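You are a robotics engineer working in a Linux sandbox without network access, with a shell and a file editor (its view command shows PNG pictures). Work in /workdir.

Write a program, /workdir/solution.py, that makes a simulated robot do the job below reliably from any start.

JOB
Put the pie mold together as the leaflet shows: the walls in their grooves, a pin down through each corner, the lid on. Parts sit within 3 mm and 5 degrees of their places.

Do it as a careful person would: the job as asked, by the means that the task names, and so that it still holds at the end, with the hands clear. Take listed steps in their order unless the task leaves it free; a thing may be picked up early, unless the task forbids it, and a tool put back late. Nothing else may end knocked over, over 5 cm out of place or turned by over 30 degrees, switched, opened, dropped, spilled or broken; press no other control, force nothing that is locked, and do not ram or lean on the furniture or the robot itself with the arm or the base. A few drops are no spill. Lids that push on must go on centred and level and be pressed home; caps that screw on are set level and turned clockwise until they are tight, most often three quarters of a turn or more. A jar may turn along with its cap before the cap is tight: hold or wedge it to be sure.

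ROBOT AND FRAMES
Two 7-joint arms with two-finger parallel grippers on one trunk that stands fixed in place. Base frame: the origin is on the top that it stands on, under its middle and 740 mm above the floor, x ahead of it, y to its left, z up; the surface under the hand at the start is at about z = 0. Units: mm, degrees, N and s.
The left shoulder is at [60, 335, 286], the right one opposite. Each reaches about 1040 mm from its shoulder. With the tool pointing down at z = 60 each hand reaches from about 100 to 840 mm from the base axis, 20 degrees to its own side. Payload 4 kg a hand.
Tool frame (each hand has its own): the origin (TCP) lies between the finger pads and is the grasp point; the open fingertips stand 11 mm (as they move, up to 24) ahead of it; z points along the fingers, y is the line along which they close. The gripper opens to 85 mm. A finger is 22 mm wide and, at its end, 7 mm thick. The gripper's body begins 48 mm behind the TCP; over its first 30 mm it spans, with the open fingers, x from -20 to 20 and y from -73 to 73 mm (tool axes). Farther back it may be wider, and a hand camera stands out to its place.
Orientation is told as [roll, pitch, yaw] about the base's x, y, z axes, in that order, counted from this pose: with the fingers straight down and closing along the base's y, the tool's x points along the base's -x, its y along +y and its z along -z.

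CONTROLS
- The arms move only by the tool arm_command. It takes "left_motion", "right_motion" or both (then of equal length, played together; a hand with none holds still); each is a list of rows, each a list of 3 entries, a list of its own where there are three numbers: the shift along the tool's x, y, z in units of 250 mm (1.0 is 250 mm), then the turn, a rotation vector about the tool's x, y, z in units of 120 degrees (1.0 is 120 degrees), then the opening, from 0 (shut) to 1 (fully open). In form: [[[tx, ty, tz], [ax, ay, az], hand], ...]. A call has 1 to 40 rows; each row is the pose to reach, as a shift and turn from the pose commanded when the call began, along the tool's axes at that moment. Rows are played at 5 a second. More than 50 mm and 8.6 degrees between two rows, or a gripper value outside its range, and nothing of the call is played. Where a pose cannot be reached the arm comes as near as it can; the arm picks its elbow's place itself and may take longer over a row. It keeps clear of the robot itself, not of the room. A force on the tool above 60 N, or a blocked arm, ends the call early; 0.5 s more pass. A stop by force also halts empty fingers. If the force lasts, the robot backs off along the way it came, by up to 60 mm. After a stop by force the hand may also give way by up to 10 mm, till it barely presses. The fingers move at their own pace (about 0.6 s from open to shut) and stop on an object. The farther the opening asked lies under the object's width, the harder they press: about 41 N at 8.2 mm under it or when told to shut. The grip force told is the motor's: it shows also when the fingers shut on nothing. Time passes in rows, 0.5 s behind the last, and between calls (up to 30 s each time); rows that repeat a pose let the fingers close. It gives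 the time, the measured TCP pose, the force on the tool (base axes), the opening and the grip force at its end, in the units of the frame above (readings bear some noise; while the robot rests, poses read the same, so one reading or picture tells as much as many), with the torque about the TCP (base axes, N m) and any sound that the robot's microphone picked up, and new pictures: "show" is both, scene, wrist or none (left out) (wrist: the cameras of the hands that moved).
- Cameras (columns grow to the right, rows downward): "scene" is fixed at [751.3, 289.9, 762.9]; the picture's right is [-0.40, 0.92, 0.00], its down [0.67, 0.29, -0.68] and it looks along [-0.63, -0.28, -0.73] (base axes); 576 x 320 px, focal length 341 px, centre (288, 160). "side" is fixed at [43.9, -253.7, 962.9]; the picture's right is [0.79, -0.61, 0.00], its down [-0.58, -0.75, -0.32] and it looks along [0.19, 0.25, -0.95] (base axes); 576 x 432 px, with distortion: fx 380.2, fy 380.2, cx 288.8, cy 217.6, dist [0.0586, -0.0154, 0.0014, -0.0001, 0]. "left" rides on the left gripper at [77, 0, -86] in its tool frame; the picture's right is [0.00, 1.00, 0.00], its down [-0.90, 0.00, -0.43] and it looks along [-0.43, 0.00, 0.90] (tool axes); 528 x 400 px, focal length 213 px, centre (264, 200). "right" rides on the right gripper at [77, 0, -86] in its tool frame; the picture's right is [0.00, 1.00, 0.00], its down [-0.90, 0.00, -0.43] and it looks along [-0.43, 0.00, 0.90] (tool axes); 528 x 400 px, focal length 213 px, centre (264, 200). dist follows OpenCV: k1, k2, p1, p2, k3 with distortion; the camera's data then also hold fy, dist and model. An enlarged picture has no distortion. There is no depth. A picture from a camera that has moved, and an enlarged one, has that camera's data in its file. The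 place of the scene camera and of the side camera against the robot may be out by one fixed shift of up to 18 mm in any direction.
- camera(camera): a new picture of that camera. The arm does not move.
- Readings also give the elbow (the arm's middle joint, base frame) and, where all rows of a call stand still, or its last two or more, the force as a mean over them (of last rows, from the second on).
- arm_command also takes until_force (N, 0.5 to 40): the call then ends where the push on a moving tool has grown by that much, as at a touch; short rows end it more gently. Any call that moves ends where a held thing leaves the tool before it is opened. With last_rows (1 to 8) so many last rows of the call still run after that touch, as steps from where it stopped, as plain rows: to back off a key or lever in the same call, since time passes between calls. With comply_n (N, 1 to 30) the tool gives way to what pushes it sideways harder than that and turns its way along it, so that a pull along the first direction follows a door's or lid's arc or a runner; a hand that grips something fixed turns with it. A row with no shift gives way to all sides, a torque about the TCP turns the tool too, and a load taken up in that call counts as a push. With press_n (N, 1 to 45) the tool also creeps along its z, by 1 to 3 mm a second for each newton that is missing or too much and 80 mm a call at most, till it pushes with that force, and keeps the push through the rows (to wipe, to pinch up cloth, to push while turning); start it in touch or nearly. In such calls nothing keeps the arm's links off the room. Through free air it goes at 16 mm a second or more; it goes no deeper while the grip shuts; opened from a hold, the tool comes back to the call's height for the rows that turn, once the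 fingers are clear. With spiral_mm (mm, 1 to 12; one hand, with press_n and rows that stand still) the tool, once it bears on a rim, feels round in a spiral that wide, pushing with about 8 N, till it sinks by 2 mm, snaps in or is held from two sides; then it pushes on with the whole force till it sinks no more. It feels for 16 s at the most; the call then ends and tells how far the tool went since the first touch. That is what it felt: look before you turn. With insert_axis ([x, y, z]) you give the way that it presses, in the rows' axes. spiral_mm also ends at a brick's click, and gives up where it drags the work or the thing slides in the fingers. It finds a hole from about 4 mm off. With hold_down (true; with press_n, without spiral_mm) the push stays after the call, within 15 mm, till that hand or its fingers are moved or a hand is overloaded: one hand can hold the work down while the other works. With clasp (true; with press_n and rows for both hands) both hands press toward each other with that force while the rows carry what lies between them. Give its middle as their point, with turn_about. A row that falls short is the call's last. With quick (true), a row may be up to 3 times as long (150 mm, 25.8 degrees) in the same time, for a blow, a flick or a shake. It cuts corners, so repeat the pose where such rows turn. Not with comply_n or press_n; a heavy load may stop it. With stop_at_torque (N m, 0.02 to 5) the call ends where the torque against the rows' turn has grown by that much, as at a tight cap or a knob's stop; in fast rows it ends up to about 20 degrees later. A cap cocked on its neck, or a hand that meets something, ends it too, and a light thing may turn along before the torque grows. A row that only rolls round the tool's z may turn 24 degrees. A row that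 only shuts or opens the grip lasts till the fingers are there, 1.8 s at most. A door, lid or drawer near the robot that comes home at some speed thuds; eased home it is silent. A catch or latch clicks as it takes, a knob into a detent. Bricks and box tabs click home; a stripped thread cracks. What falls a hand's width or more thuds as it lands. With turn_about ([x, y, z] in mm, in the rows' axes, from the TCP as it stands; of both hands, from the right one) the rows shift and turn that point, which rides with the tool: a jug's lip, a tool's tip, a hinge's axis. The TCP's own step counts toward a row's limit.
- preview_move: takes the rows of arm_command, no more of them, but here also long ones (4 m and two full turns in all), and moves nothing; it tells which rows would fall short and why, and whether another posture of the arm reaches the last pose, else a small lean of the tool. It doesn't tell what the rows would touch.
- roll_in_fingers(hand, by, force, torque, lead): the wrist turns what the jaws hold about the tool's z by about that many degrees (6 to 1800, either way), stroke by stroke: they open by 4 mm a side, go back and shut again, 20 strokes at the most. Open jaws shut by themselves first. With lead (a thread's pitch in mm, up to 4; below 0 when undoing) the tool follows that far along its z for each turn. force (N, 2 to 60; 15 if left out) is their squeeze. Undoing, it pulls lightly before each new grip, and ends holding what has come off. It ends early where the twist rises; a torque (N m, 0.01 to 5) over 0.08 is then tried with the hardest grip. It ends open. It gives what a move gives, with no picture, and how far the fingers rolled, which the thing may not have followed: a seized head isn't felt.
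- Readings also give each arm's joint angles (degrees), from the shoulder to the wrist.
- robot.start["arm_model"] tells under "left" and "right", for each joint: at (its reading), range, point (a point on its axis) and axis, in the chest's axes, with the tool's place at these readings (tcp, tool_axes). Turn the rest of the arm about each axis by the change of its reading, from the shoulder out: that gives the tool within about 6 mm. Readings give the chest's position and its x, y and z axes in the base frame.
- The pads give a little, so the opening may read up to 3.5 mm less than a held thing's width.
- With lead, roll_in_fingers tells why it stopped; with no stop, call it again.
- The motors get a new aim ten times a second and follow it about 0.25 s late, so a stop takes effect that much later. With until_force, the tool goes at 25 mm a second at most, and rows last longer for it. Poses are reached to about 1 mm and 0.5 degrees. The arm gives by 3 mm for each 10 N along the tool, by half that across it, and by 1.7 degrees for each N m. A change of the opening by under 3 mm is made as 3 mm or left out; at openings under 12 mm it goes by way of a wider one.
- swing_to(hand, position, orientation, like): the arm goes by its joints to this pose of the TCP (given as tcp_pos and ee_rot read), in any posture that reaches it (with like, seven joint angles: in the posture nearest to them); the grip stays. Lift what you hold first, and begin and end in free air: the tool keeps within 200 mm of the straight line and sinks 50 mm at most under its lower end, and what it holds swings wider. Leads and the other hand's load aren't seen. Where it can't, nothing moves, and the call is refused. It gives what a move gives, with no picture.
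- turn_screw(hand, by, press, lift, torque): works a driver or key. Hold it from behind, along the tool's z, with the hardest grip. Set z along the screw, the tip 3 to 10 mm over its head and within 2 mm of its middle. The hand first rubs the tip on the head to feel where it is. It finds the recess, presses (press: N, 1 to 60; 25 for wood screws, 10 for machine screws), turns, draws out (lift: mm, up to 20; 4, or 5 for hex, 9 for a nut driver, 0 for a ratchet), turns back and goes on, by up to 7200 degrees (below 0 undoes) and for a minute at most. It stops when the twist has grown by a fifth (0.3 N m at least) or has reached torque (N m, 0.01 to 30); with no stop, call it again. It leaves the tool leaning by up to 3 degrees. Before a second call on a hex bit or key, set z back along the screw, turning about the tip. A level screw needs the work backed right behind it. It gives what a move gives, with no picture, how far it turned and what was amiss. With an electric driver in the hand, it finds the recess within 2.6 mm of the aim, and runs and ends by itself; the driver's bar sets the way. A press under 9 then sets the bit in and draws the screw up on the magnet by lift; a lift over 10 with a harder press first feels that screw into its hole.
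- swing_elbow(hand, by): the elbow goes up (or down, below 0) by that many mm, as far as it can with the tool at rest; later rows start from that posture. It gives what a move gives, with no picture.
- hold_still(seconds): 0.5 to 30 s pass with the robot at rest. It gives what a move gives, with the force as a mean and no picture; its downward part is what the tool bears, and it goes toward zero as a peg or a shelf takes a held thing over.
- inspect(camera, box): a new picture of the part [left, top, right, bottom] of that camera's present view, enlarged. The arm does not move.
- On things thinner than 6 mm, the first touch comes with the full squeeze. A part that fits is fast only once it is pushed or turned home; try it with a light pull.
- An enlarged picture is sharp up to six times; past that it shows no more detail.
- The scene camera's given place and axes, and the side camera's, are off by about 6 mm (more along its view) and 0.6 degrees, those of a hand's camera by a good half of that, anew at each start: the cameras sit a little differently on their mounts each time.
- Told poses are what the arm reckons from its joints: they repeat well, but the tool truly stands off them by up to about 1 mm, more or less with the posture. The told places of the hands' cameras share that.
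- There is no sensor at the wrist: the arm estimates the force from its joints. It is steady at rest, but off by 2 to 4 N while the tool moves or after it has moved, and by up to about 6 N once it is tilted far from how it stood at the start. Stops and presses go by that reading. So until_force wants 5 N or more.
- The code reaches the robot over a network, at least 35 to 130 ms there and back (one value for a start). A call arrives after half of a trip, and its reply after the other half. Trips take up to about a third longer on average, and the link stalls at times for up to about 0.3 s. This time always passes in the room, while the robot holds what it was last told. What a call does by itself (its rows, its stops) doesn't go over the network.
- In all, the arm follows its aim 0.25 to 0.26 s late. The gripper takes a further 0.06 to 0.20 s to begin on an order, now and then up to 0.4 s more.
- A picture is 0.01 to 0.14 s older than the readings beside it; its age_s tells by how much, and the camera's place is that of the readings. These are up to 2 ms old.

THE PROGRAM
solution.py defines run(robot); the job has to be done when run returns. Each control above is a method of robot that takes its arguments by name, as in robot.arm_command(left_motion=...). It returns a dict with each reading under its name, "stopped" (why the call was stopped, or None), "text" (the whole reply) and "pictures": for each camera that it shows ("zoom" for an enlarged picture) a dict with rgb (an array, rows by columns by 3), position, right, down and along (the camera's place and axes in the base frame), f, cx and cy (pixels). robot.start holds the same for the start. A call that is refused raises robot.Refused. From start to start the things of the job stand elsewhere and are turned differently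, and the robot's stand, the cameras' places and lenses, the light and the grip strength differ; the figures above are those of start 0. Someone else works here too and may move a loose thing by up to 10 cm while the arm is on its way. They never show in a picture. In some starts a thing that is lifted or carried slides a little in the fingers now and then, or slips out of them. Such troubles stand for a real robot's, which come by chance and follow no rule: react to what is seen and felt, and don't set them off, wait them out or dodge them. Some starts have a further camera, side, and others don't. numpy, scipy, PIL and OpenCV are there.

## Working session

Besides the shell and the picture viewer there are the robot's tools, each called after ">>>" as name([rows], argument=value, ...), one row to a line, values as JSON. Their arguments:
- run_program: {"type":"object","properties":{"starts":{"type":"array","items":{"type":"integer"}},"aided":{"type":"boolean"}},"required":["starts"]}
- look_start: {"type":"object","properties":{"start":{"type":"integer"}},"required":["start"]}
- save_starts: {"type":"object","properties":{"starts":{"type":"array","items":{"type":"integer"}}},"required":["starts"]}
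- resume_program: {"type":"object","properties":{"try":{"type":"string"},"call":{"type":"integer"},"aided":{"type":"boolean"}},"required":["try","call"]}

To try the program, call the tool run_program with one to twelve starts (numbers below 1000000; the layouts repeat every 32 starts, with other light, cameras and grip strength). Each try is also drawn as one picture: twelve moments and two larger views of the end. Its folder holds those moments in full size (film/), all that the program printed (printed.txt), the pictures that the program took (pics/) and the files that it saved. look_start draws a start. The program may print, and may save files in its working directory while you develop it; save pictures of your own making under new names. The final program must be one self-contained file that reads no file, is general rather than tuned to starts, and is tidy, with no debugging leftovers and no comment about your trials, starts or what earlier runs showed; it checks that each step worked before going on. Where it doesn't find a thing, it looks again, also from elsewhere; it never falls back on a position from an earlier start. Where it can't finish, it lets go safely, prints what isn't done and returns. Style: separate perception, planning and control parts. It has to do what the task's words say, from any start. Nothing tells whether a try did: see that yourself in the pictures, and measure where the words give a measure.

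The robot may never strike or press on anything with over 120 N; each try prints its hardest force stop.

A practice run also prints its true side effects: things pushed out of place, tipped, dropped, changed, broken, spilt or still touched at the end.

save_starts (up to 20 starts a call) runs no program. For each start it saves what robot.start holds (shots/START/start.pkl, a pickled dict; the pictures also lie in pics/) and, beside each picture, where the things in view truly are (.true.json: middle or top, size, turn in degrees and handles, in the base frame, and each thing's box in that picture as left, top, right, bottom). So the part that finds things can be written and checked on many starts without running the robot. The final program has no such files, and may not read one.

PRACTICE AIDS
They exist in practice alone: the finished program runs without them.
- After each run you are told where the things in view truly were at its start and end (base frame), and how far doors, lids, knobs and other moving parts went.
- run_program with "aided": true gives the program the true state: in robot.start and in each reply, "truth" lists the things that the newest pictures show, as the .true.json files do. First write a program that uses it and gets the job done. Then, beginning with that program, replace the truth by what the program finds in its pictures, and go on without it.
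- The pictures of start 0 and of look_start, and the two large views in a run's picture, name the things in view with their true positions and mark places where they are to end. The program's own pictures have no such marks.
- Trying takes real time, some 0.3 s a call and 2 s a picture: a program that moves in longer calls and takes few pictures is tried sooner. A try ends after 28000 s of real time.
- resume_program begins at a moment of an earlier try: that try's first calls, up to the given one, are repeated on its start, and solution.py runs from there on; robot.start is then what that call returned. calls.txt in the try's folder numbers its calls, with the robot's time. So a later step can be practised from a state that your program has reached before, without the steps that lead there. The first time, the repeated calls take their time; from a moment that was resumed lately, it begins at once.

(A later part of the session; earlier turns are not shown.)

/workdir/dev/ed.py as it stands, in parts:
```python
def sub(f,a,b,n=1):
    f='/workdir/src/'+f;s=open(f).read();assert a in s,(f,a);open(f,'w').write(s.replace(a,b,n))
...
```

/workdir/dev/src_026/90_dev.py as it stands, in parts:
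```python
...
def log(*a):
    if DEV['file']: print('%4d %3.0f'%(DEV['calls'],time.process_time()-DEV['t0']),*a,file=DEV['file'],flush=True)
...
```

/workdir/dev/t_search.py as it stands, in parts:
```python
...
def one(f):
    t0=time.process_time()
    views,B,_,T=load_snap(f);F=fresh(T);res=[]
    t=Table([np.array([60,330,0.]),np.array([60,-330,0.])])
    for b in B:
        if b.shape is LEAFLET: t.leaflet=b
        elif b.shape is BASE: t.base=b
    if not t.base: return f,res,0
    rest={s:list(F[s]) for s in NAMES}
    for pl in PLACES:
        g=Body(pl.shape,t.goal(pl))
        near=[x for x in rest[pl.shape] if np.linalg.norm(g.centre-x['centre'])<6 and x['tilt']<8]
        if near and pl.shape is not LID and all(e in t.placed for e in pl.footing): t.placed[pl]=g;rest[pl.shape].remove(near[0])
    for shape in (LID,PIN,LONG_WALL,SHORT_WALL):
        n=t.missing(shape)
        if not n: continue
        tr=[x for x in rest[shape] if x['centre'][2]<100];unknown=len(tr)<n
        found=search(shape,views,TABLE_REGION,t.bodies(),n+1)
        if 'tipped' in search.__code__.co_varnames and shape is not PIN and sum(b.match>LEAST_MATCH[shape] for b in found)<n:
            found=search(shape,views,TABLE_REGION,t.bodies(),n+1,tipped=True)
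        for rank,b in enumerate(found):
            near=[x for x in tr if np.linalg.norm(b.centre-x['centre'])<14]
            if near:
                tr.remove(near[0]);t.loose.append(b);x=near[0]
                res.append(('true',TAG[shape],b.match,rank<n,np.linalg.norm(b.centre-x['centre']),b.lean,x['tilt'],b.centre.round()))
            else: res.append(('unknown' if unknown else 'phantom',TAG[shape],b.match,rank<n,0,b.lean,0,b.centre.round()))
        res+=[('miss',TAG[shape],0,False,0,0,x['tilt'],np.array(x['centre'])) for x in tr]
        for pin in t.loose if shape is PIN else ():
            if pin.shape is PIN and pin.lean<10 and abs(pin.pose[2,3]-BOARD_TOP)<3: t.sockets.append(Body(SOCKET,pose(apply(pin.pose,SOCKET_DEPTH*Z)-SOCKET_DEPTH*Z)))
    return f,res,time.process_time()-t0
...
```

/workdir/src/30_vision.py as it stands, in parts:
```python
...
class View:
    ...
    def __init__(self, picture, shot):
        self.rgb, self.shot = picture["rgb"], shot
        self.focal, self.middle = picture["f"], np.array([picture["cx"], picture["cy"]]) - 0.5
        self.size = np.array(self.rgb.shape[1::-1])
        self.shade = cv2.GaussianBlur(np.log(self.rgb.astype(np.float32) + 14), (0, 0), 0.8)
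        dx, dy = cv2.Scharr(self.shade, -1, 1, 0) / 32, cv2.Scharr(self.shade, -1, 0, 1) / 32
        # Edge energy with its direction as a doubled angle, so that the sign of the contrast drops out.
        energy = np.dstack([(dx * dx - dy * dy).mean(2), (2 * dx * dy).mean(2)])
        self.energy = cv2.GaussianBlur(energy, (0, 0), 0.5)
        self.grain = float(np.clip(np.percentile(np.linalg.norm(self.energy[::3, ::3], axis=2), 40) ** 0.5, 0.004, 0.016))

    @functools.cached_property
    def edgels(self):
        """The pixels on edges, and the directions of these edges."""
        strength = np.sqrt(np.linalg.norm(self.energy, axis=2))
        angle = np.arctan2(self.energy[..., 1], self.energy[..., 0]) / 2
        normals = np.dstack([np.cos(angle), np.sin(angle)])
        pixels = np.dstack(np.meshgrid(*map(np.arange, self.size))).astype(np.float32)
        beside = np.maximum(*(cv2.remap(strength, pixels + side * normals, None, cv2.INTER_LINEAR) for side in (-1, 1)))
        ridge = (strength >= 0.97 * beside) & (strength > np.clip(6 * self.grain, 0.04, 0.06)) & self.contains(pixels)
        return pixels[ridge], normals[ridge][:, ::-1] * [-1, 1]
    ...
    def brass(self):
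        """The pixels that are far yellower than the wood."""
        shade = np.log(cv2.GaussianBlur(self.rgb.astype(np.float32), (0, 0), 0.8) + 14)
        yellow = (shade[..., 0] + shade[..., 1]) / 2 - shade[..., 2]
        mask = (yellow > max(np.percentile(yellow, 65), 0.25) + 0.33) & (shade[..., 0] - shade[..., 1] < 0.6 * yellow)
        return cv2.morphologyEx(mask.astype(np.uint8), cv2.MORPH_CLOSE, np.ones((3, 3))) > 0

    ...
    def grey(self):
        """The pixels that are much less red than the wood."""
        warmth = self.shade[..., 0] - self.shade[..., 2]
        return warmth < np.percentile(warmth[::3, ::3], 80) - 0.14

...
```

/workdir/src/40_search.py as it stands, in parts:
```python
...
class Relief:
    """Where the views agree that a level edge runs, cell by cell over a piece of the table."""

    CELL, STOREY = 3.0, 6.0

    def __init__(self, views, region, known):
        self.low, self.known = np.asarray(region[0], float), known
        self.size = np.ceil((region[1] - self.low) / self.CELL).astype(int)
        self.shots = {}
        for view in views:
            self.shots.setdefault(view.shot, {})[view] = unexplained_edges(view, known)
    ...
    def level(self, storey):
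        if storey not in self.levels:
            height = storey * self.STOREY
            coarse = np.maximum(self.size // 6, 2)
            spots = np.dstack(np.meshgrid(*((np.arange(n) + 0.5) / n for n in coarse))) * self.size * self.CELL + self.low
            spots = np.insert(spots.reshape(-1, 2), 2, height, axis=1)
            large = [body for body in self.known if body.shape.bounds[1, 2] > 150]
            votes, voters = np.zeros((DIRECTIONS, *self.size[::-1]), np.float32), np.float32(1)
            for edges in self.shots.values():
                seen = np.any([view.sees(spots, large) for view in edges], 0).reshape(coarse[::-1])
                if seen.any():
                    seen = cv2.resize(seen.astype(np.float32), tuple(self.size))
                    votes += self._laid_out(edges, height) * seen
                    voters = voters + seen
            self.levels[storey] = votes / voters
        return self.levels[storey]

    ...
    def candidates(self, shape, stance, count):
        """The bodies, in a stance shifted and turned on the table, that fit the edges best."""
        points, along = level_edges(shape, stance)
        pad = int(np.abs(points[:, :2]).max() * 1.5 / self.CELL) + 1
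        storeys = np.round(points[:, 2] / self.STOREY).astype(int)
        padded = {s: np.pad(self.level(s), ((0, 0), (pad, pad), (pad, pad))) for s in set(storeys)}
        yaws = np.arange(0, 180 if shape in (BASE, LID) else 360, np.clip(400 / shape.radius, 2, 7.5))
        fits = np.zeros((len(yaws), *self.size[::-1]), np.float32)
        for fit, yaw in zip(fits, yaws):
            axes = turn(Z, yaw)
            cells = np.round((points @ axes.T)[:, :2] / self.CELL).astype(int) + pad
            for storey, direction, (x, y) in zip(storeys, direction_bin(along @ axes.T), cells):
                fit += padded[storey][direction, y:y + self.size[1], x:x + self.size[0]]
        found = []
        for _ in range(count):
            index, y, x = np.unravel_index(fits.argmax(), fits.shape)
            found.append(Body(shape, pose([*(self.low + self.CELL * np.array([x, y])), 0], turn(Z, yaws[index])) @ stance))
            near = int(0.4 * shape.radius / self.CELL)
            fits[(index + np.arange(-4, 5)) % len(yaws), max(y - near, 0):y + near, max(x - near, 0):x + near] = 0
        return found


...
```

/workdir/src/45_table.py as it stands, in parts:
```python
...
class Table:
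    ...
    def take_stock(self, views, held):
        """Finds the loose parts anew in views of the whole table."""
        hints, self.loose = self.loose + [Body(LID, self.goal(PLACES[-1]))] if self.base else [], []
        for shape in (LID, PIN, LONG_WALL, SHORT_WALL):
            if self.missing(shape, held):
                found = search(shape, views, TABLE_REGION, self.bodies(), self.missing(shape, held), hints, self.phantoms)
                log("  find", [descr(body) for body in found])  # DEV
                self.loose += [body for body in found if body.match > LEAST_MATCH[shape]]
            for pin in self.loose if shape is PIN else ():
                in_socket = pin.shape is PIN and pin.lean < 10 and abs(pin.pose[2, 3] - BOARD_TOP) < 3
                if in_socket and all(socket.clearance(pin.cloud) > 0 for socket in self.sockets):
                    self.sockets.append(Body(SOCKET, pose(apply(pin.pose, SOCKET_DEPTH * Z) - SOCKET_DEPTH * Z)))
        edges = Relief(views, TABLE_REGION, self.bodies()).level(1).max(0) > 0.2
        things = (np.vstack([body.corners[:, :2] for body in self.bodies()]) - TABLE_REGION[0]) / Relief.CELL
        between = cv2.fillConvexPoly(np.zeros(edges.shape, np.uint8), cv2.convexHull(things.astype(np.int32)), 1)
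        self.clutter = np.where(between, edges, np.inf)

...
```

```bash
cd /workdir; ls -dt runs/* | head -5; free -m; uptime; ps aux --sort=-%mem | head -6 | cut -c1-160; cat dev/bench_new.txt
```

```text
runs/027_start105
runs/027_start107
runs/027_start100
runs/027_start103
runs/027_start101
               total        used        free      shared  buff/cache   available
Mem:            3984        1098        2892          13         236        2886
Swap:              0           0           0
 07:30:43 up  8:24,  0 users,  load average: 20.14, 24.50, 15.36
USER       PID %CPU %MEM    VSZ   RSS TTY      STAT START   TIME COMMAND
root         1  0.6  0.3  68620 15440 ?        S<Ll Dec25   3:10 /process_api --firecracker-init --addr 0.0.0.0:2024 --max-ws-buffer-size 32768 --block-local-co
```

```bash
cd /workdir; pkill -f dev/t_search.py; dmesg 2>/dev/null | grep -iE "out of memory|killed process" | tail -5 | cut -c1-200; for d in runs/027_*; do echo $d $(ls $d | wc -l) $(tail -1 $d/log.txt 2>/dev/null | cut -c1-80) $(tail -1 $d/printed.txt 2>/dev/null| cut -c1-100); done
```

```text
runs/027_start100 4 60 51 find ['lid 0.74 [ 357.5 -155.4 24.2] yaw=89.9 lean=0.2 <[ 0.5 -0.4
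runs/027_start101 4 61 49 find ['pin 0.77 [241. 291.7 42. ] yaw=-0.1 lean=0.3 <[0. 0.7 0. ]
runs/027_start102 4 62 9 find ['pin 0.79 [225.7 241.9 42. ] yaw=-0.1 lean=2.0 <[-0.3 1.9 0.
runs/027_start103 4 62 61 find ['lid 0.69 [ 370.6 -183.3 24.7] yaw=109.4 lean=0.8 <[-0.4 -1.3
runs/027_start104 4 61 49 find ['pin 0.83 [226.6 240.1 42.2] yaw=-0.2 lean=0.7 <[ 0.6 -0.9 0.
runs/027_start105 4 60 49 search mold [(np.float64(0.7305612477171679), array([236.25, 83.31,
runs/027_start106 4 63 49 find ['pin 0.76 [226.4 240.5 42.1] yaw=-0.0 lean=0.5 <[0.4 0.5 0.1]
runs/027_start107 4 61 49 find ['lid 0.79 [ 356.8 -154.7 24.2] yaw=90.1 lean=0.3 <[-0.2 0.3
runs/027_start108 4 62 9 find ['pin 0.80 [226. 240.1 42.2] yaw=-0.2 lean=2.8 <[0. 0.1 0.2]
runs/027_start109 4 62 50 find ['pin 0.81 [176.4 191.3 42. ] yaw=0.0 lean=1.8 <[ 0.4 0.3 -0.
runs/027_start115 4 62 52 find ['pin 0.83 [226.2 189.8 42.1] yaw=-0.1 lean=1.0 <[ 0.2 -0.2 0.
runs/027_start99 4 60 9 find ['pin 0.79 [212.4 -79.2 42.1] yaw=0.3 lean=1.5 <[ 1.4 -0.2 0.1
```

```bash
cd /workdir; cat > /tmp/e.py <<'E'
exec(open('/workdir/dev/ed.py').read())
sub('30_vision.py','''        self.shade = cv2.GaussianBlur(np.log(self.rgb.astype(np.float32) + 14), (0, 0), 0.8)
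        dx, dy = cv2.Scharr(self.shade, -1, 1, 0) / 32, cv2.Scharr(self.shade, -1, 0, 1) / 32
''','''        shade = self.shade()
        dx, dy = cv2.Scharr(shade, -1, 1, 0) / 32, cv2.Scharr(shade, -1, 0, 1) / 32
''')
sub('30_vision.py','''    @functools.cached_property
    def edgels''','''    def shade(self):
        """The colours on a scale on which brighter light only adds a constant."""
        return cv2.GaussianBlur(np.log(self.rgb.astype(np.float32) + 14), (0, 0), 0.8)

    @functools.cached_property
    def edgels''')
sub('30_vision.py','''        shade = np.log(cv2.GaussianBlur(self.rgb.astype(np.float32), (0, 0), 0.8) + 14)
''','''        shade = self.shade()
''')
sub('30_vision.py','''        warmth = self.shade[..., 0] - self.shade[..., 2]
''','''        warmth = self.shade() @ [1, 0, -1]
''')
sub('40_search.py','''    """Where the views agree that a level edge runs, cell by cell over a piece of the table."""
''','''    """How well the views agree that a level edge runs there, in percent, cell by cell over a piece of the table."""
''')
sub('40_search.py','self.levels[storey] = votes / voters','self.levels[storey] = np.round(100 * votes / voters).astype(np.int8)')
sub('40_search.py','fits = np.zeros((len(yaws), *self.size[::-1]), np.float32)','fits = np.zeros((len(yaws), *self.size[::-1]), np.int16)')
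sub('45_table.py','.level(1).max(0) > 0.2','.level(1).max(0) > 20')
E
python /tmp/e.py; python /tmp/mem.py
```

```text
start 82
30 views 169
leaf 244 244 2.313116999
mold 254 259 4.862398168
stock 304 308 29.444011602
odd 333 332 44.053388327
leaf c=[472.7  74.3 136. ] yaw=-83.6 tilt=30.2 0.665
base c=[191.7 137.3   3.9] yaw=104.5 tilt=0.2 0.0
lid c=[301.7 -75.4  24.5] yaw=98.9 tilt=0.2 0.668
pin c=[240.5 291.5  42.1] yaw=-0.2 tilt=1.5 0.831
pin c=[226.7 -25.4  42.2] yaw=0.3 tilt=3.9 0.734
pin c=[176.3 290.3  42. ] yaw=-0.0 tilt=1.4 0.68
pin c=[161.4 -26.1  42. ] yaw=-0.0 tilt=1.5 0.509
long c=[147.5 125.9  37. ] yaw=104.3 tilt=2.9 0.6
long c=[225.9 146.3  36.5] yaw=-75.6 tilt=0.4 0.549
short c=[206.4  57.7  38.8] yaw=-165.3 tilt=0.8 0.563
short c=[322.6 236.2  12.5] yaw=60.1 tilt=97.9 0.53
```

```bash
cd /workdir; sed -i 's/t.bodies(),n+1)$/t.bodies(),n+(shape is PIN),[Body(LID,t.goal(PLACES[-1]))])/' dev/t_search.py; (time python dev/t_search.py new) > dev/bench_new.txt 2>&1; cat dev/bench_new.txt
```

```text
Still running in the background as job /tmp/bash_jobs.1000/5e6a8d2ac188 (pid 23705).
```

```bash
cd /workdir; sleep 30; cat dev/bench_new.txt
```

```text
cases 120 cpu 19.5
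lid upright 119 match [0.52 0.64 0.72] err [ 1.   2.  13.7] outranked 0 lean off 1
lid phantoms 1 [0.5 0.5 0.5]
pin upright 430 match [0.46 0.52 0.75] err [ 0.9  2.7 11.7] outranked 2 lean off 6
pin lying 5 match [0.67 0.67 0.67] err [3.9 5.8 5.8] outranked 0 lean off 2
pin phantoms 14 [0.38 0.47 0.5 ]
long upright 101 match [0.43 0.44 0.53] err [ 1.3  7.7 11.8] outranked 0 lean off 1
long lying 38 match [0.41 0.41 0.52] err [1.6 5.3 9. ] outranked 0 lean off 2
long phantoms 0 [0. 0. 0.]
short upright 136 match [0.4  0.46 0.56] err [1.2 2.7 2.9] outranked 0 lean off 0
short lying 48 match [0.4  0.46 0.53] err [1.2 3.2 4. ] outranked 0 lean off 1
short phantoms 5 [0.26 0.39 0.42]
  023_start31/001 miss short 0.00 lean 0 t93 [ 200. -251.   11.]
  023_start31/004 miss short 0.00 lean 0 t93 [ 200. -251.   11.]
  023_start31/014 unknown long 0.47 lean 6 t0 [237. 374.  40.]
  023_start31/014 phantom short 0.42 lean 8 t0 [203. 371.  34.]
  023_start31/014 miss short 0.00 lean 0 t93 [ 200. -251.   11.]
  023_start31/023 miss short 0.00 lean 0 t93 [ 200. -251.   11.]
  024_start50/027 unknown long 0.35 lean 3 t0 [348. 378.  33.]
  024_start53/052 phantom pin 0.50 lean 0 t0 [235. -10.  56.]
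  024_start53/052 true pin 0.50 lean 2 t2 [160. -78.  42.]
  026_start65/004 phantom pin 0.49 lean 6 t0 [225. -24.  70.]
  026_start65/004 true pin 0.46 lean 9 t2 [168. -28.  48.]
  026_start70/028 phantom short 0.33 lean 93 t0 [250.  34.  40.]
  026_start70/028 miss short 0.00 lean 0 t0 [252.  -4.  37.]
  026_start79/070 phantom lid 0.50 lean 2 t0 [215. 133.  79.]
  026_start79/070 miss lid 0.00 lean 0 t32 [213. 128.  63.]

real	20m28.309s
user	38m55.348s
sys	0m3.621s
```

```bash
cd /workdir; wc -l src/*.py; cat /tmp/bash_jobs.1000/5e6a8d2ac188/stdout | tail -40; ps aux | grep python | head
```

```text
    10 src/00_head.py
   209 src/10_geometry.py
   126 src/20_parts.py
   233 src/30_vision.py
   403 src/40_search.py
   195 src/45_table.py
    63 src/50_arm.py
   290 src/55_plan.py
   277 src/60_control.py
   469 src/70_job.py
    80 src/90_dev.py
  2355 total
cases 120 cpu 19.5
lid upright 119 match [0.52 0.64 0.72] err [ 1.   2.  13.7] outranked 0 lean off 1
lid phantoms 1 [0.5 0.5 0.5]
pin upright 430 match [0.46 0.52 0.75] err [ 0.9  2.7 11.7] outranked 2 lean off 6
pin lying 5 match [0.67 0.67 0.67] err [3.9 5.8 5.8] outranked 0 lean off 2
pin phantoms 14 [0.38 0.47 0.5 ]
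long upright 101 match [0.43 0.44 0.53] err [ 1.3  7.7 11.8] outranked 0 lean off 1
long lying 38 match [0.41 0.41 0.52] err [1.6 5.3 9. ] outranked 0 lean off 2
long phantoms 0 [0. 0. 0.]
short upright 136 match [0.4  0.46 0.56] err [1.2 2.7 2.9] outranked 0 lean off 0
short lying 48 match [0.4  0.46 0.53] err [1.2 3.2 4. ] outranked 0 lean off 1
short phantoms 5 [0.26 0.39 0.42]
  023_start31/001 miss short 0.00 lean 0 t93 [ 200. -251.   11.]
  023_start31/004 miss short 0.00 lean 0 t93 [ 200. -251.   11.]
  023_start31/014 unknown long 0.47 lean 6 t0 [237. 374.  40.]
  023_start31/014 phantom short 0.42 lean 8 t0 [203. 371.  34.]
  023_start31/014 miss short 0.00 lean 0 t93 [ 200. -251.   11.]
  023_start31/023 miss short 0.00 lean 0 t93 [ 200. -251.   11.]
  024_start50/027 unknown long 0.35 lean 3 t0 [348. 378.  33.]
  024_start53/052 phantom pin 0.50 lean 0 t0 [235. -10.  56.]
  024_start53/052 true pin 0.50 lean 2 t2 [160. -78.  42.]
  026_start65/004 phantom pin 0.49 lean 6 t0 [225. -24.  70.]
  026_start65/004 true pin 0.46 lean 9 t2 [168. -28.  48.]
  026_start70/028 phantom short 0.33 lean 93 t0 [250.  34.  40.]
  026_start70/028 miss short 0.00 lean 0 t0 [252.  -4.  37.]
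  026_start79/070 phantom lid 0.50 lean 2 t0 [215. 133.  79.]
  026_start79/070 miss lid 0.00 lean 0 t32 [213. 128.  63.]

real	20m28.309s
user	38m55.348s
sys	0m3.621s
agent    23957  0.0  0.0   4320  2624 ?        S    07:54   0:00 grep python
```

```bash
cd /workdir; cat src/00_head.py src/10_geometry.py src/20_parts.py
```

```text
"""Puts the pie mold together: long walls, short walls, four corner pins, then the lid."""

import functools
import itertools

import cv2
import numpy as np
from scipy.spatial.transform import Rotation


# ======================================================================================
# Geometry: poses are 4 x 4 matrices, lengths are mm, angles are degrees
# ======================================================================================

X, Y, Z = np.eye(3)
TOOL_DOWN = np.diag([-1.0, 1.0, -1.0])


def unit(v):
    v = np.asarray(v, float)
    return v / np.maximum(np.linalg.norm(v, axis=-1, keepdims=True), 1e-9)


def turn(axis, angle):
    return Rotation.from_rotvec(unit(axis) * angle, degrees=True).as_matrix()


def pose(position=(0, 0, 0), axes=np.eye(3)):
    matrix = np.eye(4)
    matrix[:3, :3], matrix[:3, 3] = axes, position
    return matrix


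def inverse(matrix):
    axes = matrix[:3, :3].T
    return pose(-axes @ matrix[:3, 3], axes)


def apply(matrix, points):
    return np.asarray(points, float) @ matrix[:3, :3].T + matrix[:3, 3]


def shifted(matrix, shift):
    return pose(matrix[:3, 3] + shift, matrix[:3, :3])


def twisted(matrix, twist):
    """The pose after a shift and a turn about its own origin, both along the base's axes."""
    axes = Rotation.from_rotvec(twist[3:], degrees=True).as_matrix()
    return pose(matrix[:3, 3] + twist[:3], axes @ matrix[:3, :3])


def twisted_about(matrix, twist, pivot):
    return twisted(pose(pivot), twist) @ shifted(matrix, -pivot)


def backed_off(tool, distance):
    return tool @ pose(-distance * Z)


def level(matrix):
    """The pose set flat on the table."""
    return pose(matrix[:3, 3] * [1, 1, 0], turn(Z, heading(matrix[:3, 0])))


def twist_between(first, second):
    spin = Rotation.from_matrix(second[:3, :3] @ first[:3, :3].T).as_rotvec(degrees=True)
    return np.concatenate([second[:3, 3] - first[:3, 3], spin])


def gap(first, second):
    """How far two poses are apart: (mm, degrees)."""
    twist = twist_between(first, second)
    return np.linalg.norm(twist[:3]), np.linalg.norm(twist[3:])


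def angle_between(a, b):
    return np.degrees(np.arccos(np.clip(unit(a) @ unit(b), -1, 1)))


def heading(vector):
    return np.degrees(np.arctan2(vector[1], vector[0]))


def cross_matrix(v):
    return np.array([[0, -v[2], v[1]], [v[2], 0, -v[0]], [-v[1], v[0], 0]])


def carry_over(source, target):
    """The matrix that takes a twist about the point source to the same motion about target."""
    matrix = np.eye(6)
    matrix[:3, 3:] = -cross_matrix(target - source) * np.pi / 180
    return matrix


class Shape:
    """A rigid thing made of boxes (x0, x1, y0, y1, z0, z1) and upright rods (x, y, radius, z0, z1).

    circles (x, y, radius, z, facing) and strokes (start, end, facing) are lines drawn on its faces.
    """

    def __init__(self, boxes=(), rods=(), circles=(), strokes=(), bevel=0.5, rod_bevels=None, spacing=3.0):
        boxes = np.array(boxes, float).reshape(-1, 3, 2)
        self.low, self.high = boxes.min(2), boxes.max(2)
        self.rods = np.array(rods, float).reshape(-1, 5)
        self.spacing = spacing
        rod_bevels = rod_bevels or [(0.0, 0.0)] * len(self.rods)
        edges = []
        for low, high in zip(self.low, self.high):
            edges += self._box_edges(low, high, bevel)
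        for (x, y, radius, z0, z1), (lower, upper) in zip(self.rods, rod_bevels):
            edges += [self._circle(x, y, radius, z0, -1, lower), self._circle(x, y, radius, z1, 1, upper)]
        edges += [self._circle(*circle) for circle in circles]
        edges += [self._line(np.array(a, float), np.array(b, float), facing, facing, 0.0) for a, b, facing in strokes]
        edges = np.vstack(edges)
        self.bounds = np.array([edges[:, :3].min(0), edges[:, :3].max(0)])
        self.skeleton = edges[:, :3]
        self.rod_bevels = rod_bevels
        self.edges = edges[self.distance(edges[:, :3] + 0.15 * (edges[:, 6:9] + edges[:, 9:12])) > 0.02]

    def _line(self, start, end, face_a, face_b, bevel):
        count = max(1, round(np.linalg.norm(end - start) / self.spacing))
        points = start + np.outer((np.arange(count) + 0.5) / count, end - start)
        rest = np.concatenate([unit(end - start), face_a, face_b, [bevel]])
        return np.hstack([points, np.tile(rest, (count, 1))])

    def _box_edges(self, low, high, bevel):
        lines = []
        for along in range(3):
            first, second = (along + 1) % 3, (along + 2) % 3
            for side_a, side_b in itertools.product((-1, 1), repeat=2):
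                start = low.copy()
                start[first] = high[first] if side_a > 0 else low[first]
                start[second] = high[second] if side_b > 0 else low[second]
                end = start.copy()
                end[along] = high[along]
                lines.append(self._line(start, end, side_a * np.eye(3)[first], side_b * np.eye(3)[second], bevel))
        return lines

    def _circle(self, x, y, radius, z, facing, bevel=None):
        count = max(12, round(3 * np.pi * radius / self.spacing))
        angles = (np.arange(count) + 0.5) * 2 * np.pi / count
        radial = np.stack([np.cos(angles), np.sin(angles), np.zeros(count)], 1)
        face = np.tile(facing * Z, (count, 1))
        return np.hstack([[x, y, z] + radius * radial, np.cross(Z, radial), face,
                          face if bevel is None else radial, np.full((count, 1), bevel or 0.0)])

    @property
    def centre(self):
        return self.bounds.mean(0)

    @property
    def radius(self):
        return np.linalg.norm(self.bounds[1] - self.bounds[0]) / 2

    def cloud(self):
        """Points all over the surface."""
        def span(start, end):
            return np.linspace(start, end, 2 + int((end - start) / (1.7 * self.spacing)))

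        clouds = []
        for low, high in zip(self.low, self.high):
            grid = np.stack(np.meshgrid(*map(span, low, high)), -1).reshape(-1, 3)
            clouds.append(grid[((grid == low) | (grid == high)).any(1)])
        for x, y, radius, z0, z1 in self.rods:
            clouds += [self._circle(x, y, radius, z, 1)[:, :3] for z in span(z0, z1)]
        return np.vstack(clouds)

    def distance(self, points):
        """How far points of the shape's own frame lie outside it (below 0 inside)."""
        points = points[:, None]
        out = np.maximum(self.low - points, points - self.high)
        to_boxes = np.linalg.norm(np.maximum(out, 0), axis=2) + np.minimum(out.max(2), 0)
        radial = np.linalg.norm(points[..., :2] - self.rods[:, :2], axis=2) - self.rods[:, 2]
        axial = np.maximum(self.rods[:, 3] - points[..., 2], points[..., 2] - self.rods[:, 4])
        to_rods = np.hypot(np.maximum(radial, 0), np.maximum(axial, 0)) + np.minimum(np.maximum(radial, axial), 0)
        return np.hstack([to_boxes, to_rods]).min(1, initial=1e3)

    def hides(self, points, eye):
        """Which of the points the shape hides from the eye (all in the shape's own frame)."""
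        rays = eye - points
        rays = np.where(np.abs(rays) < 1e-6, 1e-6, rays)[:, None]
        points = points[:, None]
        a, b = (self.low - points) / rays, (self.high - points) / rays
        hidden = (np.maximum(np.minimum(a, b).max(2), 0) < np.minimum(np.maximum(a, b).min(2), 1)).any(1)
        offset = points[..., :2] - self.rods[:, :2]
        square = (rays[..., :2] ** 2).sum(2)
        middle = -(offset * rays[..., :2]).sum(2) / square
        half = np.sqrt(np.maximum(middle ** 2 - ((offset ** 2).sum(2) - self.rods[:, 2] ** 2) / square, 0))
        a, b = (self.rods[:, 3] - points[..., 2]) / rays[..., 2], (self.rods[:, 4] - points[..., 2]) / rays[..., 2]
        enter = np.maximum(np.maximum(middle - half, np.minimum(a, b)), 0)
        leave = np.minimum(np.minimum(middle + half, np.maximum(a, b)), 1)
        return hidden | (enter < leave).any(1)

    def outline(self, eye):
        """The edges that the eye sees: points, their directions, and whether they are contours."""
        corner, along, face_a, face_b, bevel = np.split(self.edges, [3, 6, 9, 12], axis=1)
        sight = unit(eye - corner)
        front_a, front_b = (face_a * sight).sum(1) > 0.03, (face_b * sight).sum(1) > 0.03
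        contour = front_a != front_b
        outward = unit(face_a + face_b)
        across = unit(np.cross(along, sight))
        across *= np.sign((across * outward).sum(1))[:, None]
        points = corner - bevel * (face_a + face_b) + bevel * np.where(contour[:, None], across, outward)
        keep = (front_a | front_b) & (np.abs((along * sight).sum(1)) < 0.97)
        found = [(points[keep], along[keep], contour[keep], (corner + 0.1 * outward)[keep])]
        for (x, y, radius, z0, z1), (lower, upper) in zip(self.rods, self.rod_bevels):
            offset = eye[:2] - [x, y]
            if np.linalg.norm(offset) > max(radius + 1, 0.2 * abs(eye[2] - z1)):
                heights = np.arange(z0 + lower + 1, z1 - upper - 0.5, self.spacing / 1.5)
                for side in (-1, 1):
                    angle = np.arctan2(offset[1], offset[0]) + side * np.arccos(radius / np.linalg.norm(offset))
                    radial = np.array([np.cos(angle), np.sin(angle), 0])
                    line = [x, y, 0] + radius * radial + np.outer(heights, Z)
                    found.append((line, np.tile(Z, (len(line), 1)), np.ones(len(line), bool), line + 0.15 * radial))
        points, along, contour, probes = (np.concatenate(column) for column in zip(*found))
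        seen = ~self.hides(probes, eye)
        return points[seen], along[seen], contour[seen]
# ======================================================================================
# The kit: shapes of the parts, and their places on the base
# ======================================================================================

WALL_HEIGHT, WALL_THICKNESS = 66.0, 2.5
GROOVE_FLOOR, BOARD_TOP = 4.0, 8.0
CORNER = np.array([84.25, 44.25])
PIN_LENGTH, PIN_SHAFT, PIN_HEAD_MIDDLE, PIN_HEAD_WIDTH = 68.0, 50.0, 59.0, 13.5
LID_HEIGHT, LID_LIP, KNOB_WIDTH = 32.0, 7.0, 23.7


def wall_shape(plate, foot, knuckle, knuckle_low, chevrons):
    """Origin under the middle of the foot, x along the wall, y out of the mold, z up."""
    knuckle_high = knuckle_low + 19.8
    boxes = [(-foot, foot, -5.2, 5.2, 0, 3.1), (-plate, plate, -1.27, 1.27, 3.1, WALL_HEIGHT - 0.25)]
    rods, circles, strokes = [], [], []
    for end in (-1, 1):
        boxes.append((end * (knuckle - 25.7), end * (knuckle - 5.5), 3, 6, knuckle_low + 1.9, knuckle_high - 2.2))
        rods.append((end * knuckle, 8, 5.95, knuckle_low, knuckle_high))
        circles.append((end * knuckle, 8, 3.7, knuckle_high, 1))
    for x in 8.0 * np.arange(-chevrons, chevrons + 1):
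        strokes += [((x - 3.4, 1.6, 33.8), (x + 4.4, 1.6, z), Y) for z in (11, 57.5)]
    shape = Shape(boxes, rods, circles, strokes, bevel=0.45)
    shape.half_plate, shape.knuckle_top = plate, np.array([knuckle, 8, knuckle_high])
    return shape


def base_shape():
    boxes = [(-87.5, 87.5, -47.5, 47.5, 0, GROOVE_FLOOR), (-70.2, 70.2, -29.8, 29.8, GROOVE_FLOOR, 8)]
    for side in (-1, 1):
        boxes += [(-87.5, 87.5, side * 42.7, side * 47.5, GROOVE_FLOOR, 8),
                  (side * 82.7, side * 87.5, -42.7, 42.7, GROOVE_FLOOR, 8)]
        boxes += [(side * 70.6, side * 82.7, end * 30.6, end * 42.7, GROOVE_FLOOR, 8) for end in (-1, 1)]
    return Shape(boxes, bevel=0.8, spacing=4.0)


LONG_WALL = wall_shape(74.1, 69.7, CORNER[0], 26.0, 6)
SHORT_WALL = wall_shape(37.7, 29.7, CORNER[1], 46.2, 1)
BASE = base_shape()
LID = Shape([(-78.2, 78.2, -38.2, 38.2, LID_LIP, 9.5), (-74, 74, -34, 34, 0, LID_LIP)],
            [(0, 0, 6.5, 9.5, 17.9), (0, 0, KNOB_WIDTH / 2, 17.9, LID_HEIGHT)], bevel=0.6, rod_bevels=[(0, 0), (3, 3)])
PIN = Shape([], [(0, 0, 1.95, 4.0, 52), (0, 0, 6.6, 52, 66)], [(0, 0, 5.2, PIN_LENGTH, 1), (0, 0, 5.2, PIN_SHAFT, -1)], spacing=1.2)
PIN.bounds[0, 2] = 0
POINT_OUTLINE = np.array([(0, 0, 0.3), (1.3, 1.45, 6.7), (0.6, 1.9, 6.9), (0, 2, 7.3), (0, 2, 14)])
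PIN_POINT = Shape(strokes=[(a * [1, side, 1], b * [1, side, 1], X) for side in (-1, 1) for a, b in zip(POINT_OUTLINE, POINT_OUTLINE[1:])], spacing=0.8)
KNUCKLE_MOUTH, SOCKET_MOUTH = (Shape(circles=[(0, 0, rim, 0, 1), (0, 0, 3.7, 0, 1), (0, 0, 2.6, -1.5, 1)], spacing=1.0) for rim in (5.95, 11))
WALLS = (LONG_WALL, SHORT_WALL)
NAMES = {LONG_WALL: "long wall", SHORT_WALL: "short wall", PIN: "corner pin", LID: "lid"}

SOCKET_DEPTH = 26.0
SOCKET = Shape([], [(0, 0, 11, 0, SOCKET_DEPTH)], spacing=2.5)
LEAFLET = Shape([(-210, 210, -1.5, 1.5, 0, 297)], spacing=8.0)
EASEL = Shape([(-210, 210, 60, 195, 0, 100), (-210, 210, 110, 195, 100, 190)], spacing=12.0)
BACKDROP = Shape([(-420, 420, 235, 260, 0, 800)], spacing=20.0)


class Place:
    """Where a part belongs, in the frame of the mold's base; it may sit there turned by any of turns."""

    def __init__(self, shape, position, yaw=0.0, turns=(0,)):
        self.shape, self.pose, self.turns = shape, pose(position, turn(Z, yaw)), turns

    @property
    def footing(self):
        """The places that have to be filled before this one."""
        earlier = [place for place in PLACES[:PLACES.index(self)] if place.shape is not self.shape]
        return [place for place in earlier if self.shape is not PIN or place.pose[:2, 3] @ self.pose[:2, 3] > 0]


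PLACES = [
    *(Place(LONG_WALL, (0, side * 36.25, GROOVE_FLOOR), 90 - 90 * side) for side in (1, -1)),
    *(Place(SHORT_WALL, (side * 76.25, 0, GROOVE_FLOOR), -90 * side) for side in (1, -1)),
    *(Place(PIN, (*(CORNER * sides), GROOVE_FLOOR + SHORT_WALL.knuckle_top[2] - PIN_SHAFT), turns=range(0, 360, 30))
      for sides in itertools.product((1, -1), repeat=2)),
    Place(LID, (0, 0, GROOVE_FLOOR + WALL_HEIGHT - LID_LIP), turns=(0, 180)),
]
MOLD_ROOM = Shape([(-92, 92, -52, 52, 0, 200)], spacing=8.0)
CAVITY = Shape([(-75, 75, -35, 35, 0, 55)], spacing=8.0)


def assembly(places):
    """The base with parts in these places, as one shape."""
    boxes, rods = [], []
    for shape, where in [(BASE, np.eye(4)), *((place.shape, place.pose) for place in places)]:
        boxes += list(np.dstack([apply(where, shape.low), apply(where, shape.high)]))
        rods += [(*apply(where, (x, y, 0))[:2], radius, z0 + where[2, 3], z1 + where[2, 3]) for x, y, radius, z0, z1 in shape.rods]
    return Shape(boxes, rods, bevel=0.6, spacing=4.0)


# ======================================================================================
# The robot's own shapes
# ======================================================================================

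FULL_OPENING, WRIST_BACK = 85.0, 309.5
ARM_FOOT = Shape([], [(0, 0, 57, 0, 200), (0, 0, 66, 200, 340)], spacing=15.0)
TRUNK = Shape([(-40, 70, -30, 30, 0, 130)], [(0, 0, 52, 0, 130), (-10, 0, 32, 130, 900)], spacing=15.0)


def open_fingers():
    """The lines that the hand's camera sees on the open fingers, in the tool frame."""
    lines = [((10.4, 44.6, -24), (10.4, 44.6, 7)), ((10.4, 49.75, -24), (10.4, 49.75, 7)), ((-12.2, 43.3, -15), (-12.2, 43.3, 4)),
             ((-5.6, 43.3, 12.5), (4.4, 43.3, 12.5)), *3 * [((10.4, 45.2, z), (10.4, 49.2, z)) for z in (-25.85, 8.55)]]
    return Shape(strokes=[(*(np.array(line) * [1, side, 1]), X) for line in lines for side in (1, -1)], spacing=1.0)


OPEN_FINGERS = open_fingers()


def fingertip(opening):
    """How far ahead of the TCP the fingers end; they swing forward as they shut."""
    return -32.7 + np.sqrt(57.15 ** 2 - (opening / 2 - 5) ** 2)


@functools.lru_cache(maxsize=None)
def hand_shape(opening):
    """Fingers, linkage, palm, cameras and wrist in the tool frame."""
    inner, tip = opening / 2, fingertip(opening)
    boxes = [(-20, 20, -42, 42, -95, -48), (-54, -26, -18, 18, -122, -78),
             (38, 101, -22, 22, -128, -97), (88, 101, -22, 22, -97, -80), (36, 86, -44, 44, -181, -122)]
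    for side in (-1, 1):
        boxes += [(-11, 11, side * inner, side * (inner + 7), tip - 37.5, tip),
                  (-9, 9, side * (inner + 7), side * (inner + 13.5), tip - 37.5, tip - 6),
                  (-19.5, 19.5, side * 0.85 * inner, side * (inner + 31), tip - 52, tip - 37.5),
                  (-19.5, 19.5, side * max(inner - 25, 0), side * (0.55 * inner + 50), tip - 70, tip - 52),
                  (-14, 14, side * 20, side * (0.25 * inner + 63), -92, tip - 70)]
    return Shape(boxes, [(0, 0, 39, -260, -95), (0, 0, 50, -WRIST_BACK - 45, -260)], spacing=7.0)
```

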